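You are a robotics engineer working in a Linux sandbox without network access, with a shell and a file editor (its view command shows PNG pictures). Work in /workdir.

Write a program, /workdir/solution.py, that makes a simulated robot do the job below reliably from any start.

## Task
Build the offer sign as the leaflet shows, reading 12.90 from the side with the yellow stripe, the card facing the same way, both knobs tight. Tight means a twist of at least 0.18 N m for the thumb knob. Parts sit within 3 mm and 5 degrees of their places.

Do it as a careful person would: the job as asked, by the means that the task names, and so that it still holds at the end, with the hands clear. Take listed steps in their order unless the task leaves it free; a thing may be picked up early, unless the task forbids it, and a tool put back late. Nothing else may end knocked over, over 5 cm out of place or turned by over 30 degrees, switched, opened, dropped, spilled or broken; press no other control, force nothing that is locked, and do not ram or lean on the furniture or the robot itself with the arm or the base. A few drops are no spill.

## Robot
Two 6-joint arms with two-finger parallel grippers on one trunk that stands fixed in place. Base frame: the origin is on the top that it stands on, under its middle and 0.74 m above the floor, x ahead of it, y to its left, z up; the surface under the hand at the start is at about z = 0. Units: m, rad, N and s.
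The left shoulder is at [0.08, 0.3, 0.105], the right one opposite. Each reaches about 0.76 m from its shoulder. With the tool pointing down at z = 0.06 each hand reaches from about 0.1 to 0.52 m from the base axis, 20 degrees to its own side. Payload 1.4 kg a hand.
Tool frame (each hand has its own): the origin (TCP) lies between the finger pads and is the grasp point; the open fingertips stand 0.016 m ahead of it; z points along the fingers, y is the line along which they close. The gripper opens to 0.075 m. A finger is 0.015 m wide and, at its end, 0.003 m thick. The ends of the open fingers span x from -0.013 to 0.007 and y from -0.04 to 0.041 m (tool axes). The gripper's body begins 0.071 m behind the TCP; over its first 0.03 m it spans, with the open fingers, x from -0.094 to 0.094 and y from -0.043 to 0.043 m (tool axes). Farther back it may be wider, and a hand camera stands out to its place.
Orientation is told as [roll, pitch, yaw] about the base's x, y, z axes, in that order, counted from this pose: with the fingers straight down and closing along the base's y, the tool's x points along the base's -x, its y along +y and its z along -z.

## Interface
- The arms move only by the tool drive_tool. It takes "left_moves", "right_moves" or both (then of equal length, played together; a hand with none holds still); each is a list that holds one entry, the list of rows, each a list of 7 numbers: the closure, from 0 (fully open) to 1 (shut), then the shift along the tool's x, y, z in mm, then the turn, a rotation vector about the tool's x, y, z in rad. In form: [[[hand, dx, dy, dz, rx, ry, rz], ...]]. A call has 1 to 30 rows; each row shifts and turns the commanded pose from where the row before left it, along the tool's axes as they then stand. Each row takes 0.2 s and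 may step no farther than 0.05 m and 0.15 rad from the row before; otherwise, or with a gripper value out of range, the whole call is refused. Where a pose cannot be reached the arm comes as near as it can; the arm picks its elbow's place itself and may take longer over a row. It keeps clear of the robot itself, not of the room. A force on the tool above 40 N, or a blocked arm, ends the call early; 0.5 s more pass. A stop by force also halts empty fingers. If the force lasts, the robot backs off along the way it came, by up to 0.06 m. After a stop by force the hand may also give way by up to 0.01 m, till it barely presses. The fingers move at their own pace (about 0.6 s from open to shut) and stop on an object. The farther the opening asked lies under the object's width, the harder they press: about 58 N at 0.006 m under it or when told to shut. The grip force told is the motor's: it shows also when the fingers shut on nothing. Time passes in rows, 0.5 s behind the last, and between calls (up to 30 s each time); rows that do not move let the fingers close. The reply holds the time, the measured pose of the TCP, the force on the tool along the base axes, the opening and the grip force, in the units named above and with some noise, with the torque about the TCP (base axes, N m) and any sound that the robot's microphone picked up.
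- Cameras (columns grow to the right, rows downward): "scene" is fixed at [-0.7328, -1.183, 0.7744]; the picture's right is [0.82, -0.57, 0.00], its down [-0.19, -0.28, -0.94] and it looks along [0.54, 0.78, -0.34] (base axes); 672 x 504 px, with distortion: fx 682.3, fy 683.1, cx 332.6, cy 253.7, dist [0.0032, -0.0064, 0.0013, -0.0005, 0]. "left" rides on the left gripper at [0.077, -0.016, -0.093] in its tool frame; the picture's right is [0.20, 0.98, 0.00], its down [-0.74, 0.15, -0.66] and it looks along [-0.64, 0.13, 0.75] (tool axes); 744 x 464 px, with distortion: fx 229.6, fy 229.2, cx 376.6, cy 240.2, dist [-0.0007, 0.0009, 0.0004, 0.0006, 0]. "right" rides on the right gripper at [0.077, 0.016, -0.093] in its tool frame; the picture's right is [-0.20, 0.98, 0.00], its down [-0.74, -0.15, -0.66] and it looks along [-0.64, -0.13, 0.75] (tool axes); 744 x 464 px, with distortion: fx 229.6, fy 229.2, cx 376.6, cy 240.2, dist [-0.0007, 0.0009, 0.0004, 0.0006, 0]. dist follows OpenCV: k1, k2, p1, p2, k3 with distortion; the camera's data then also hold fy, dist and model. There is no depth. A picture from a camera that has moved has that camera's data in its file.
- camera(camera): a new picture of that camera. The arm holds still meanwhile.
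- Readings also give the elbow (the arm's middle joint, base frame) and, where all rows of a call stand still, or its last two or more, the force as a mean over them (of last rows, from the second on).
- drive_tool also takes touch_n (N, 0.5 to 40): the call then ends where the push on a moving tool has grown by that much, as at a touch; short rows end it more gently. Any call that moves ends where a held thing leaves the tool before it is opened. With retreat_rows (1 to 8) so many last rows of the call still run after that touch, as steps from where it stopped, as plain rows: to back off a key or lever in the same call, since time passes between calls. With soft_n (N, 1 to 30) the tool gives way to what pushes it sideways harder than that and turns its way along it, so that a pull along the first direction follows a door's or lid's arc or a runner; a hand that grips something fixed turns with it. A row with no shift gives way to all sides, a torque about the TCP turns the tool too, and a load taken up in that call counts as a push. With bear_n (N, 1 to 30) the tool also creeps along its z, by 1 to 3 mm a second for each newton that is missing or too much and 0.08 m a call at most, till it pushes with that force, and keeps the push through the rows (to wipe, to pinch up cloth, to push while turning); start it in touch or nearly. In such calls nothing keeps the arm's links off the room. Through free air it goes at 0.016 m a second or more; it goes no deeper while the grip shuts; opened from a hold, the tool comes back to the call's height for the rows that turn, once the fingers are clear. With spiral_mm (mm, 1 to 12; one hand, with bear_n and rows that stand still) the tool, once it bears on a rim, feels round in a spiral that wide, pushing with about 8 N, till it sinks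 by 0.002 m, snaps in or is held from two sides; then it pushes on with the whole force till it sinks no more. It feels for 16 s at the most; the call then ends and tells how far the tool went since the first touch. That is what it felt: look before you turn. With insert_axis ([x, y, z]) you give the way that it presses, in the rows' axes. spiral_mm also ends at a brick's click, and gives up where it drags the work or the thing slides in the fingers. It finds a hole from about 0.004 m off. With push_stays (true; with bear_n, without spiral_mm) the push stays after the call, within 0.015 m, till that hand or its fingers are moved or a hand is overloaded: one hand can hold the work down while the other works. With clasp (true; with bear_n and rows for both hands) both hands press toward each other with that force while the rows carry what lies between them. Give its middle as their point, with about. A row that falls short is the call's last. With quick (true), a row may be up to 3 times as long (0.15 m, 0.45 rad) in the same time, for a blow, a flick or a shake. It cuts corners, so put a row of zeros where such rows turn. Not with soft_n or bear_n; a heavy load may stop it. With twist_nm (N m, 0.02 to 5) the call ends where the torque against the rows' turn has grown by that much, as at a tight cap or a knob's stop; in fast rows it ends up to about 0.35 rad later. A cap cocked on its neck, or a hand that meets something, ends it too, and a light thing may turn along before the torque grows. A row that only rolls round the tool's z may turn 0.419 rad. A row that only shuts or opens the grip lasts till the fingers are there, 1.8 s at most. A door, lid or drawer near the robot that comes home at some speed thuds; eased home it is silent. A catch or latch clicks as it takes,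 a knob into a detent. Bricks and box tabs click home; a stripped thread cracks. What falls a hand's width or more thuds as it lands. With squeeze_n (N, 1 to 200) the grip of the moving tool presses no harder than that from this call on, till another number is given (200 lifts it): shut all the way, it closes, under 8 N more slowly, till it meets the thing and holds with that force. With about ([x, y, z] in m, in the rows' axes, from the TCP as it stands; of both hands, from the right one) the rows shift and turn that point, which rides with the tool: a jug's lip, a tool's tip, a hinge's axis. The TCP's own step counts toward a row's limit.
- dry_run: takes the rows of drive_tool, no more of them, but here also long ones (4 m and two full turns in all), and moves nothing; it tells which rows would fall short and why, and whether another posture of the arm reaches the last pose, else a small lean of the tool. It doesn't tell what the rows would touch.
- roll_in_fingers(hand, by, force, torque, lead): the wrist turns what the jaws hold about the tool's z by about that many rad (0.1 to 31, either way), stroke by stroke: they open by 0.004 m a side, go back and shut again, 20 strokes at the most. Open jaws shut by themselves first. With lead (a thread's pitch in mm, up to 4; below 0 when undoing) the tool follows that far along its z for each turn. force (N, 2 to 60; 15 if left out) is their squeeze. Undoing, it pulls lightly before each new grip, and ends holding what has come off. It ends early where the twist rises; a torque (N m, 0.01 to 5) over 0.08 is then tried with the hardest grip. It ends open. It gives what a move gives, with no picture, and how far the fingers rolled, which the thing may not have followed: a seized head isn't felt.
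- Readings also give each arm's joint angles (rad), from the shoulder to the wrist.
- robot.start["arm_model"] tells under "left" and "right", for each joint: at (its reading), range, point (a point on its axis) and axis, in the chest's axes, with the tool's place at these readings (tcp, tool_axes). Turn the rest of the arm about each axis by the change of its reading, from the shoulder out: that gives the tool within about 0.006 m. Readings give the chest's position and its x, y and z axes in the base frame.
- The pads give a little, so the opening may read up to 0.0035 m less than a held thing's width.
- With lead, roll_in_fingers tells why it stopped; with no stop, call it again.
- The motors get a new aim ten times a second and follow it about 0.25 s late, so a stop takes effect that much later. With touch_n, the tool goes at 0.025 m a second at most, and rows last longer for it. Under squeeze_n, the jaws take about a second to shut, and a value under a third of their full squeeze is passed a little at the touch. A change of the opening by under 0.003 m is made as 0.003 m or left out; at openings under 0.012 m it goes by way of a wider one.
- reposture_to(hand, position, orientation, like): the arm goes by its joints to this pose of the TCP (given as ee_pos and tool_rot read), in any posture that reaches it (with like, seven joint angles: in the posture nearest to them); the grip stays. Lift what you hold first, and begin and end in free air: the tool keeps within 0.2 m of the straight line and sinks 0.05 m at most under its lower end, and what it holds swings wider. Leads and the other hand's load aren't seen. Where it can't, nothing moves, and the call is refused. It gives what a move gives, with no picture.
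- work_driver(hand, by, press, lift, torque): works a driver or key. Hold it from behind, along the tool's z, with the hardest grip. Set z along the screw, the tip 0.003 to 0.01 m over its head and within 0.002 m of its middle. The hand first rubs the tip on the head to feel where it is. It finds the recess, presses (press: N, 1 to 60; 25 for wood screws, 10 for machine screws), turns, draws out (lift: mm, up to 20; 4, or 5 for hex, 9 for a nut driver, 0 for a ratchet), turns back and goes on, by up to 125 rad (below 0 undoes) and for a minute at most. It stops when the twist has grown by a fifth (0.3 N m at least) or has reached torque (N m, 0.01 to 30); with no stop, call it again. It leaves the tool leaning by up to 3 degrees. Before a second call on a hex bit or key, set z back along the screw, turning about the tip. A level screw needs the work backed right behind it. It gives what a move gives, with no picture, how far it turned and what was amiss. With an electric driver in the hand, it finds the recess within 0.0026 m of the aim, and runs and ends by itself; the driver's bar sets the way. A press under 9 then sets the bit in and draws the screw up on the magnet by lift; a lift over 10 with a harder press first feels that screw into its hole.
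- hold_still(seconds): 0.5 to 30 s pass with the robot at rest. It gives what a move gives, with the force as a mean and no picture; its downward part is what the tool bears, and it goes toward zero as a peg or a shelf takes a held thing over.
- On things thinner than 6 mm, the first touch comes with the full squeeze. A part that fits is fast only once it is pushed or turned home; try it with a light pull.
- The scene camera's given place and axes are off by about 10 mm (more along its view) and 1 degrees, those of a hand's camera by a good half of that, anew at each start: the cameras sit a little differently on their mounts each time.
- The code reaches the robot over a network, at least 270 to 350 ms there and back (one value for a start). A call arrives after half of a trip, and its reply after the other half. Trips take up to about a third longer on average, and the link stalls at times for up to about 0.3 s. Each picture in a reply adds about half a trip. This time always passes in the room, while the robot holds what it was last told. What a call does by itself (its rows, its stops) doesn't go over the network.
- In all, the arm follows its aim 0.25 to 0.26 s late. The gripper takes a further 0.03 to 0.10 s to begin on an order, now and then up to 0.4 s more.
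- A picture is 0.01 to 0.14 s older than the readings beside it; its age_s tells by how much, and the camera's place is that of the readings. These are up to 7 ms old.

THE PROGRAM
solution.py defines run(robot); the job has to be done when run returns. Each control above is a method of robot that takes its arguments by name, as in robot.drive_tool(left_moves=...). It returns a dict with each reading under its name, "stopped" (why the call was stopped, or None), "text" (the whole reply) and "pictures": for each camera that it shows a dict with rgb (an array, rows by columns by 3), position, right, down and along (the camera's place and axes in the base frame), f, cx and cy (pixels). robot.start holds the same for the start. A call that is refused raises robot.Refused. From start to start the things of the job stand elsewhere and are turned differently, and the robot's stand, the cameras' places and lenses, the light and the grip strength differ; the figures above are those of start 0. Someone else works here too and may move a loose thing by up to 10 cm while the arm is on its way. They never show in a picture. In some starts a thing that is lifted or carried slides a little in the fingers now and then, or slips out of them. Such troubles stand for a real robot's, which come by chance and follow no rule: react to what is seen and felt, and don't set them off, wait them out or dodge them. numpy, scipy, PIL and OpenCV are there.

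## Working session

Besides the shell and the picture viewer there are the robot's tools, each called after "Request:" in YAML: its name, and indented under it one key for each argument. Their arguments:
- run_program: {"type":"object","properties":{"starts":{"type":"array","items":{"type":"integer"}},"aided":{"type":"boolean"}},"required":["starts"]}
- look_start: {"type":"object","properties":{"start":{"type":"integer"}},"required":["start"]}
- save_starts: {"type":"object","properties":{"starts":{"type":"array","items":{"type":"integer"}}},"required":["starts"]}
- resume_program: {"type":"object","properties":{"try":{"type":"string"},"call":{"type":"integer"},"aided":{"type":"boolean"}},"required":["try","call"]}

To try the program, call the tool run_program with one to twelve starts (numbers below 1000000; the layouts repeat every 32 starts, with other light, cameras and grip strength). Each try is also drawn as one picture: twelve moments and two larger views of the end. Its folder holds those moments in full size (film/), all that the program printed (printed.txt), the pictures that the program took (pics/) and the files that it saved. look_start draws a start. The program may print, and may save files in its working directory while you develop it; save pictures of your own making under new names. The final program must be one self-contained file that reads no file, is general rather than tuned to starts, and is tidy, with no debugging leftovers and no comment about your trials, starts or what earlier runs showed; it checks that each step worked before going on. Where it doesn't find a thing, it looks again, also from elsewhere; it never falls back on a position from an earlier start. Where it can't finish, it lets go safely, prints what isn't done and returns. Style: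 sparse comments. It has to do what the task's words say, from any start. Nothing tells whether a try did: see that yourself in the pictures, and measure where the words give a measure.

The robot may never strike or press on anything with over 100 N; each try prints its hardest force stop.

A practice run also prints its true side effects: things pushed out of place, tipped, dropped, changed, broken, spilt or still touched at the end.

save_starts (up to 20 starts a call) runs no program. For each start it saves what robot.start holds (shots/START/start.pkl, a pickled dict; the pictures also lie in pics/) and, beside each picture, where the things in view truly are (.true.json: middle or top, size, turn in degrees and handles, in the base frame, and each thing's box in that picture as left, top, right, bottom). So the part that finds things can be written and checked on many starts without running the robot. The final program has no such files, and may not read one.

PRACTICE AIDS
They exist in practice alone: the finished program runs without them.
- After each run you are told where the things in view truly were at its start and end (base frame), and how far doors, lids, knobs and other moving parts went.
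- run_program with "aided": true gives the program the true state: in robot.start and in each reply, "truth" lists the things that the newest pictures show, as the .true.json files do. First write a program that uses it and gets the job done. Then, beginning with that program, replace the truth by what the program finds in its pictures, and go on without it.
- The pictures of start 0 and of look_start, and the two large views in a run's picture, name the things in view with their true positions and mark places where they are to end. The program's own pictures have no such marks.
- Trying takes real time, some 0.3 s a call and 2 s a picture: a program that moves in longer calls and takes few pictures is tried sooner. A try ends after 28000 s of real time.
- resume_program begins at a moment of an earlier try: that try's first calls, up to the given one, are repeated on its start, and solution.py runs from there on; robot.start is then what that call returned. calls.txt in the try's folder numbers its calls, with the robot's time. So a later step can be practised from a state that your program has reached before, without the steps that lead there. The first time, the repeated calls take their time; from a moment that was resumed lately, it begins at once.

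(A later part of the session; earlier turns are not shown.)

View /workdir/view/a.png

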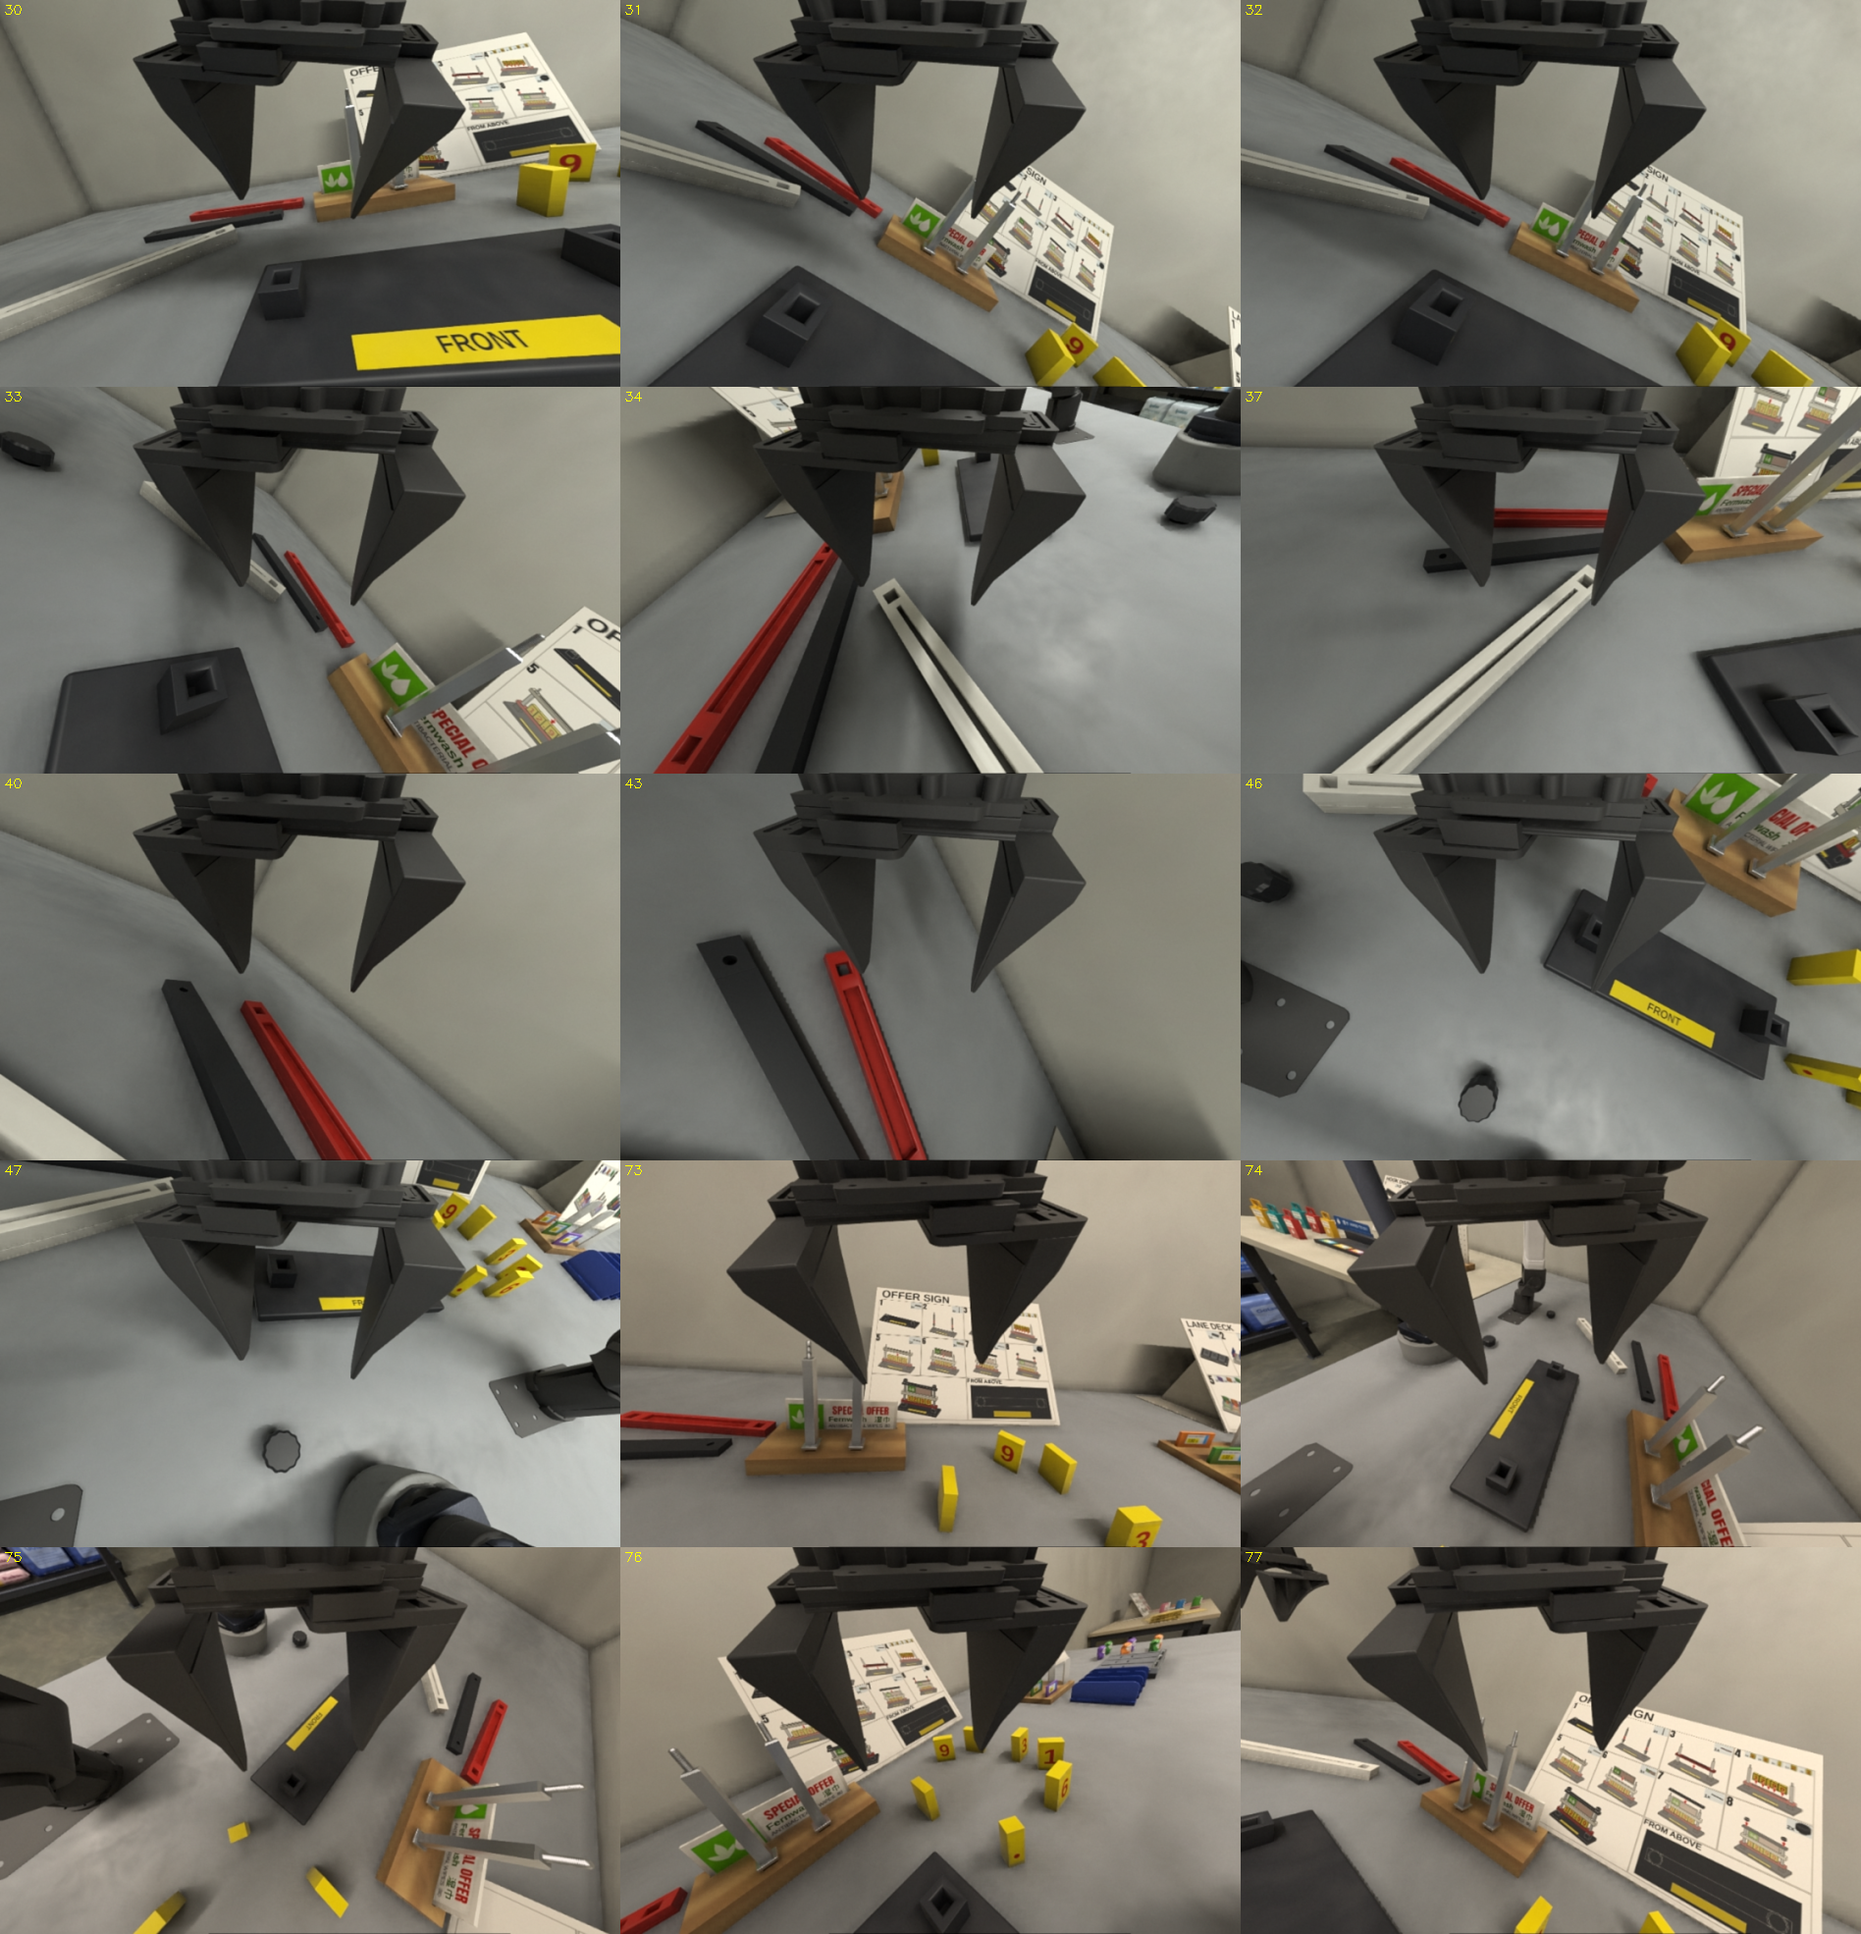

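```bash
cd /workdir; cat > tools/zoom.py <<'E'
import cv2,numpy as np
def zoom(rgb,x0,y0,x1,y1,k=4,gamma=1.0,grid=20):
    im=np.ascontiguousarray(rgb[y0:y1,x0:x1,::-1])
    im=(255*(im/255.)**gamma).astype(np.uint8)
    im=cv2.resize(im,None,fx=k,fy=k,interpolation=cv2.INTER_CUBIC)
    if grid:
        for x in range(-(-x0//grid)*grid,x1,grid):
            X=int((x-x0+0.5)*k);cv2.line(im,(X,0),(X,8),(0,255,0),1);cv2.putText(im,str(x),(X-10,20),0,0.35,(0,255,0),1)
            for y in range(-(-y0//grid)*grid,y1,grid): cv2.circle(im,(X,int((y-y0+0.5)*k)),1,(0,255,0),-1)
        for y in range(-(-y0//grid)*grid,y1,grid):
            Y=int((y-y0+0.5)*k);cv2.putText(im,str(y),(0,Y+4),0,0.35,(0,255,0),1)
    return im
E
python3 - <<'E'
import sys;sys.path.insert(0,'tools')
from lib0 import *
from zoom import *
from mont import mont
L=pickle.load(open('runs/005_start1/log.pkl','rb'))
ims=[r['pictures'][a]['rgb'] for k,a,r in L if k=='cam']
mont([zoom(ims[i],170,180,610,464,3,0.55) for i in (0,3)],'view/a.png',1,1,['0','3'])
E
```

```text
(no output)
```

View /workdir/view/a.png

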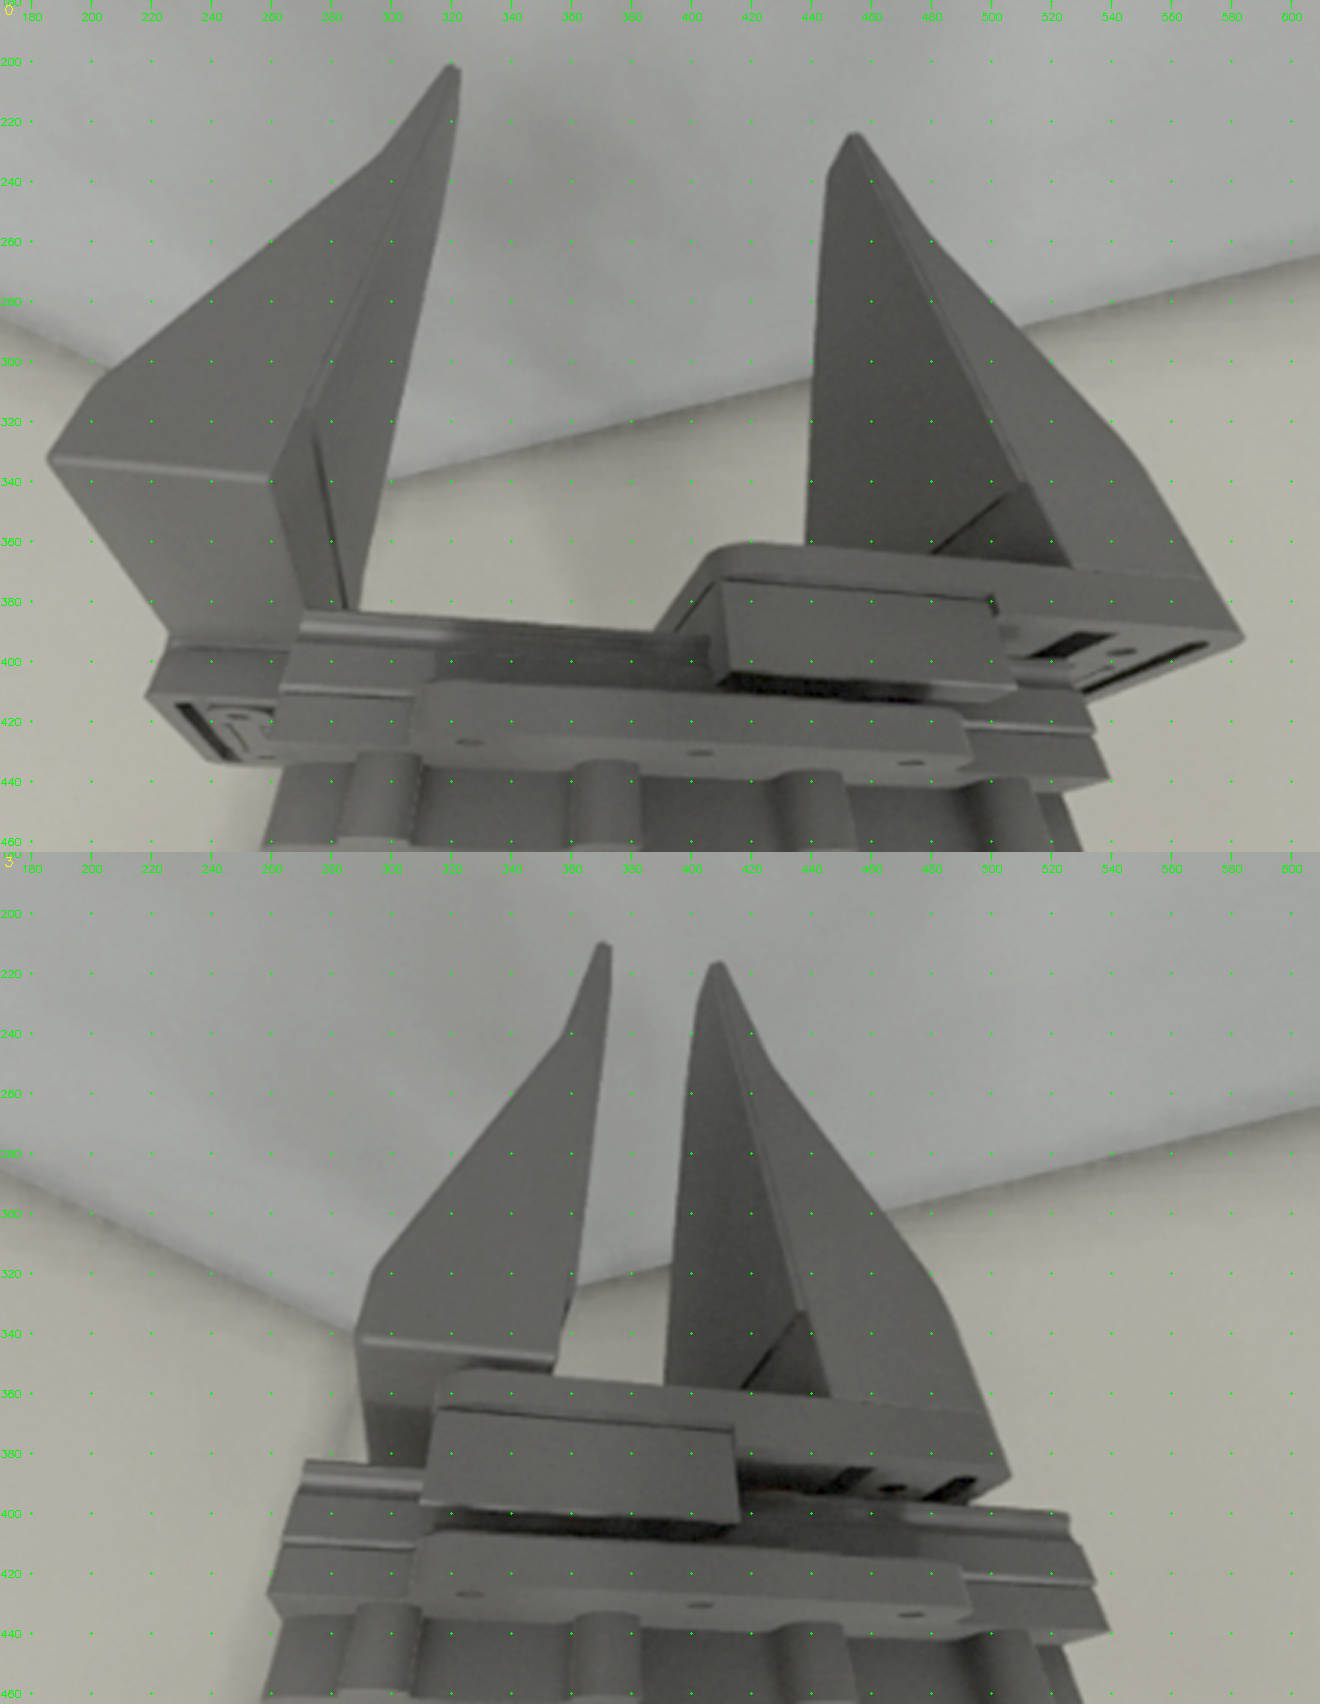

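```bash
cd /workdir; python3 - <<'E'
import sys;sys.path.insert(0,'tools')
from lib0 import *
def ray(h,uv):
    d=CAMR[h]@np.array([(uv[0]-376.6)/229.6,(uv[1]-240.2)/229.2,1]);return d/np.linalg.norm(d)
def tri(os,ds):
    A=sum(np.eye(3)-np.outer(d,d) for d in ds);b=sum((np.eye(3)-np.outer(d,d))@o for o,d in zip(os,ds));return np.linalg.solve(A,b)
A={'tip':((320,201),(370,209.5)),'kink':((296,231),(357,240)),'outer':((201,308),(294,318)),'oc':((185.5,332),(288,341)),'ic':((260,339),(355,348))}
B={'tip':((454,224),(408,216)),'ikink':((446,238),(402,230)),'kink':((480,259),(426,250)),'outer':((548,331),(483,326)),'oroot':((584,392),(506,387)),'inear':((512,341),(437,333)),'plate':((408,363),(320,354)),'blk':((410,373),(316,365)),'blk2':((501,380),(414,373))}
for n,D,s in(('A',A,-1),('B',B,1)):
    for k,(u0,u1) in D.items():
        print(n,k,(tri([CAMP['left']-[0,s*0.0749/2,0],CAMP['left']-[0,s*0.0189/2,0]],[ray('left',u0),ray('left',u1)])*1000).round(1))
import cv2
from zoom import *
from mont import mont
ims={h:[pickle.load(open(f'shots/{s}/start.pkl','rb'))['pictures'][h]['rgb'] for s in range(32)] for h in SIDE}
M=[zoom(np.mean(ims[h],0).astype(np.uint8),150,180,610,464,2,0.55) for h in SIDE]
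M.append(zoom(pickle.load(open(f'shots/8/start.pkl','rb'))['pictures']['scene']['rgb'],400,60,600,300,3,0.55,0))
M.append(zoom(pickle.load(open(f'shots/1/start.pkl','rb'))['pictures']['scene']['rgb'],0,80,200,320,3,0.55,0))
mont(M,'view/a.png',2,1,list('lrss'))
E
```

```text
A tip [ 6.2  3.5 15.8]
A kink [  6.4  -2.1 -12.1]
A outer [  5.7 -19.9 -54.1]
A oc [  6.2 -19.6 -62. ]
A ic [  6.4   0.5 -62.2]
B tip [ 7.7  6.4 13.8]
B ikink [-2.7  5.7 13.2]
B kink [  8.8  11.9 -14.6]
B outer [  6.6  29.4 -49.4]
B oroot [  7.2  28.9 -70.1]
B inear [  9.2   8.6 -56.1]
B plate [  3.4 -28.6 -63.9]
B blk [  5.7 -29.1 -67.8]
B blk2 [  8.2  -0.8 -68.7]
```

View /workdir/view/a.png

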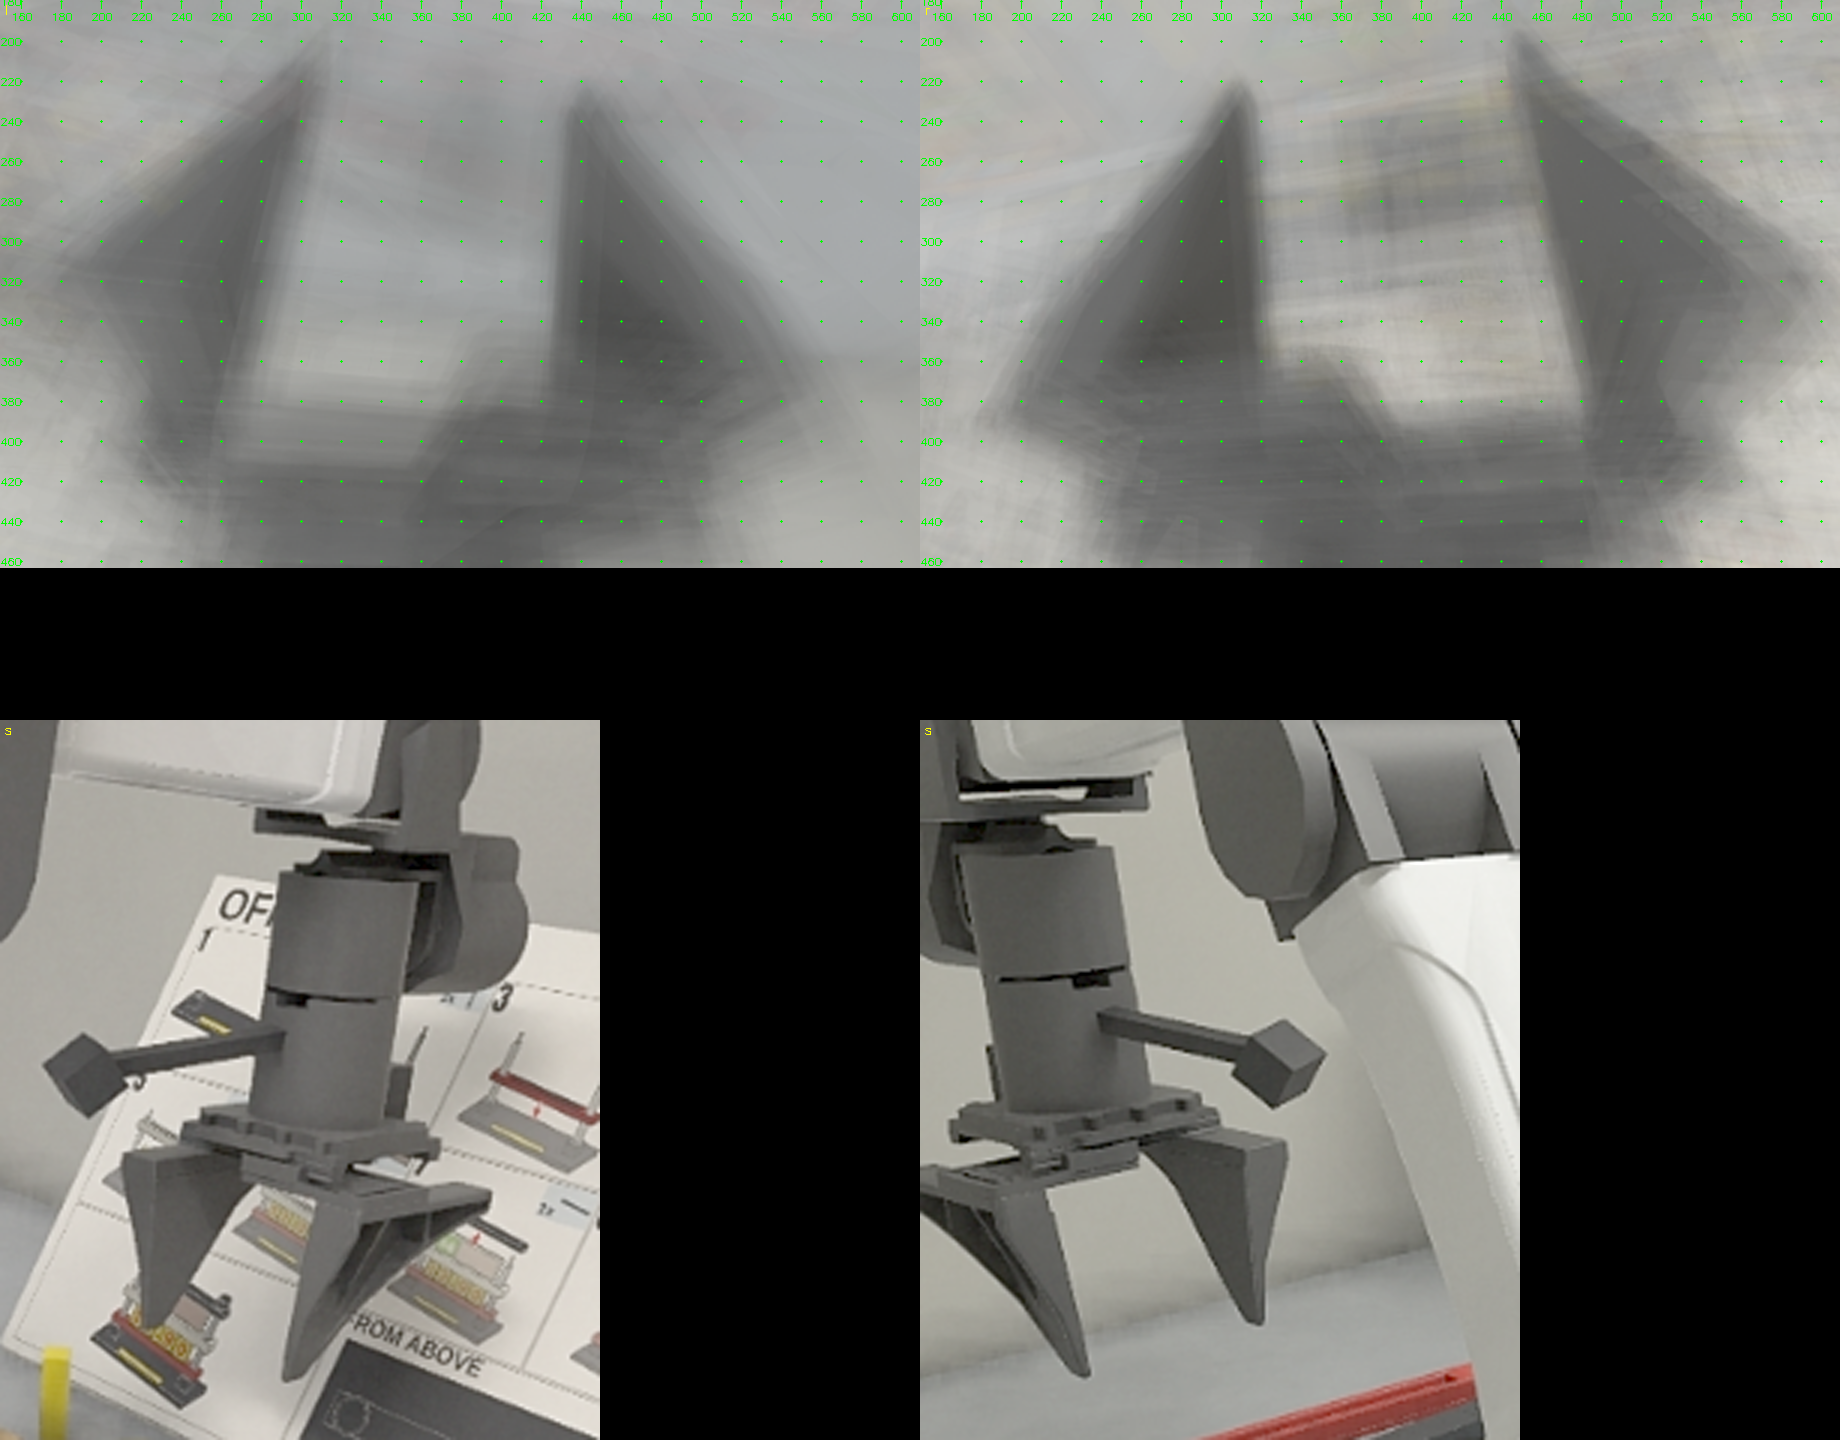

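```bash
cd /workdir; mkdir -p src; cat > src/a_geom.py <<'E'
"""Build the offer sign: posts, tile rail, 12.90, card rail, card, top rail and two knobs."""
import itertools

import cv2
import numpy as np
from scipy.spatial.transform import Rotation

SIDE = {"left": 1, "right": -1}
EX, EY, EZ = np.eye(3)
DOWN = np.diag([-1.0, 1.0, -1.0])


# ---------------------------------------------------------------- geometry

def rot_x(a):
    c, s = np.cos(a), np.sin(a)
    return np.array([[1, 0, 0], [0, c, -s], [0, s, c]])


def rot_y(a):
    c, s = np.cos(a), np.sin(a)
    return np.array([[c, 0, s], [0, 1, 0], [-s, 0, c]])


def rot_z(a):
    c, s = np.cos(a), np.sin(a)
    return np.array([[c, -s, 0], [s, c, 0], [0, 0, 1]])


def exp_rot(v):
    return cv2.Rodrigues(np.asarray(v, float))[0]


def log_rot(R):
    return Rotation.from_matrix(R).as_rotvec()


def frame(p=(0, 0, 0), R=None):
    T = np.eye(4)
    T[:3, 3] = p
    if R is not None:
        T[:3, :3] = R
    return T


def upright(x, y, yaw, z=0.0):
    return frame((x, y, z), rot_z(yaw))


def inv(T):
    return frame(-T[:3, :3].T @ T[:3, 3], T[:3, :3].T)


def apply(T, P):
    return np.asarray(P) @ T[:3, :3].T + T[:3, 3]


def shifted(T, d):
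    return frame(T[:3, 3] + d, T[:3, :3])


def nudged(T, d):
    """T shifted by d[:3] and turned about its own origin by d[3:], both in the outer axes."""
    return frame(T[:3, 3] + d[:3], exp_rot(d[3:]) @ T[:3, :3])


def between(A, B):
    return np.r_[B[:3, 3] - A[:3, 3], log_rot(B[:3, :3] @ A[:3, :3].T)]


def yaw_of(T):
    return np.arctan2(T[1, 0], T[0, 0])


def tilt_of(T):
    return np.arccos(np.clip(T[2, 2], -1, 1))


def wrap(a, period=2 * np.pi):
    return (a + period / 2) % period - period / 2


def norm(v):
    return float(np.linalg.norm(v))


def unit(v):
    return v / np.maximum(np.linalg.norm(v, axis=-1, keepdims=True), 1e-12)

E
python3 - <<'E'
import sys;sys.path.insert(0,'tools')
from lib0 import *
from zoom import *
from mont import mont
L=pickle.load(open('runs/005_start1/log.pkl','rb'))
ims=[r['pictures'][a]['rgb'] for k,a,r in L if k=='cam']
R=lambda i:np.ascontiguousarray(ims[i][::-1,::-1])
mont([zoom(R(33),150,280,350,460,4,0.5,0),zoom(R(74),500,200,700,440,3,0.8,0),zoom(R(34),20,230,420,464,2,0.7,0),zoom(R(43),60,170,400,464,2,0.6,0),zoom(R(76),20,180,320,420,3,0.8,0),zoom(R(37),330,180,480,290,6,1.2,0)],'view/a.png',2,1,list('abcdef'))
E
```

```text
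(no output)
```

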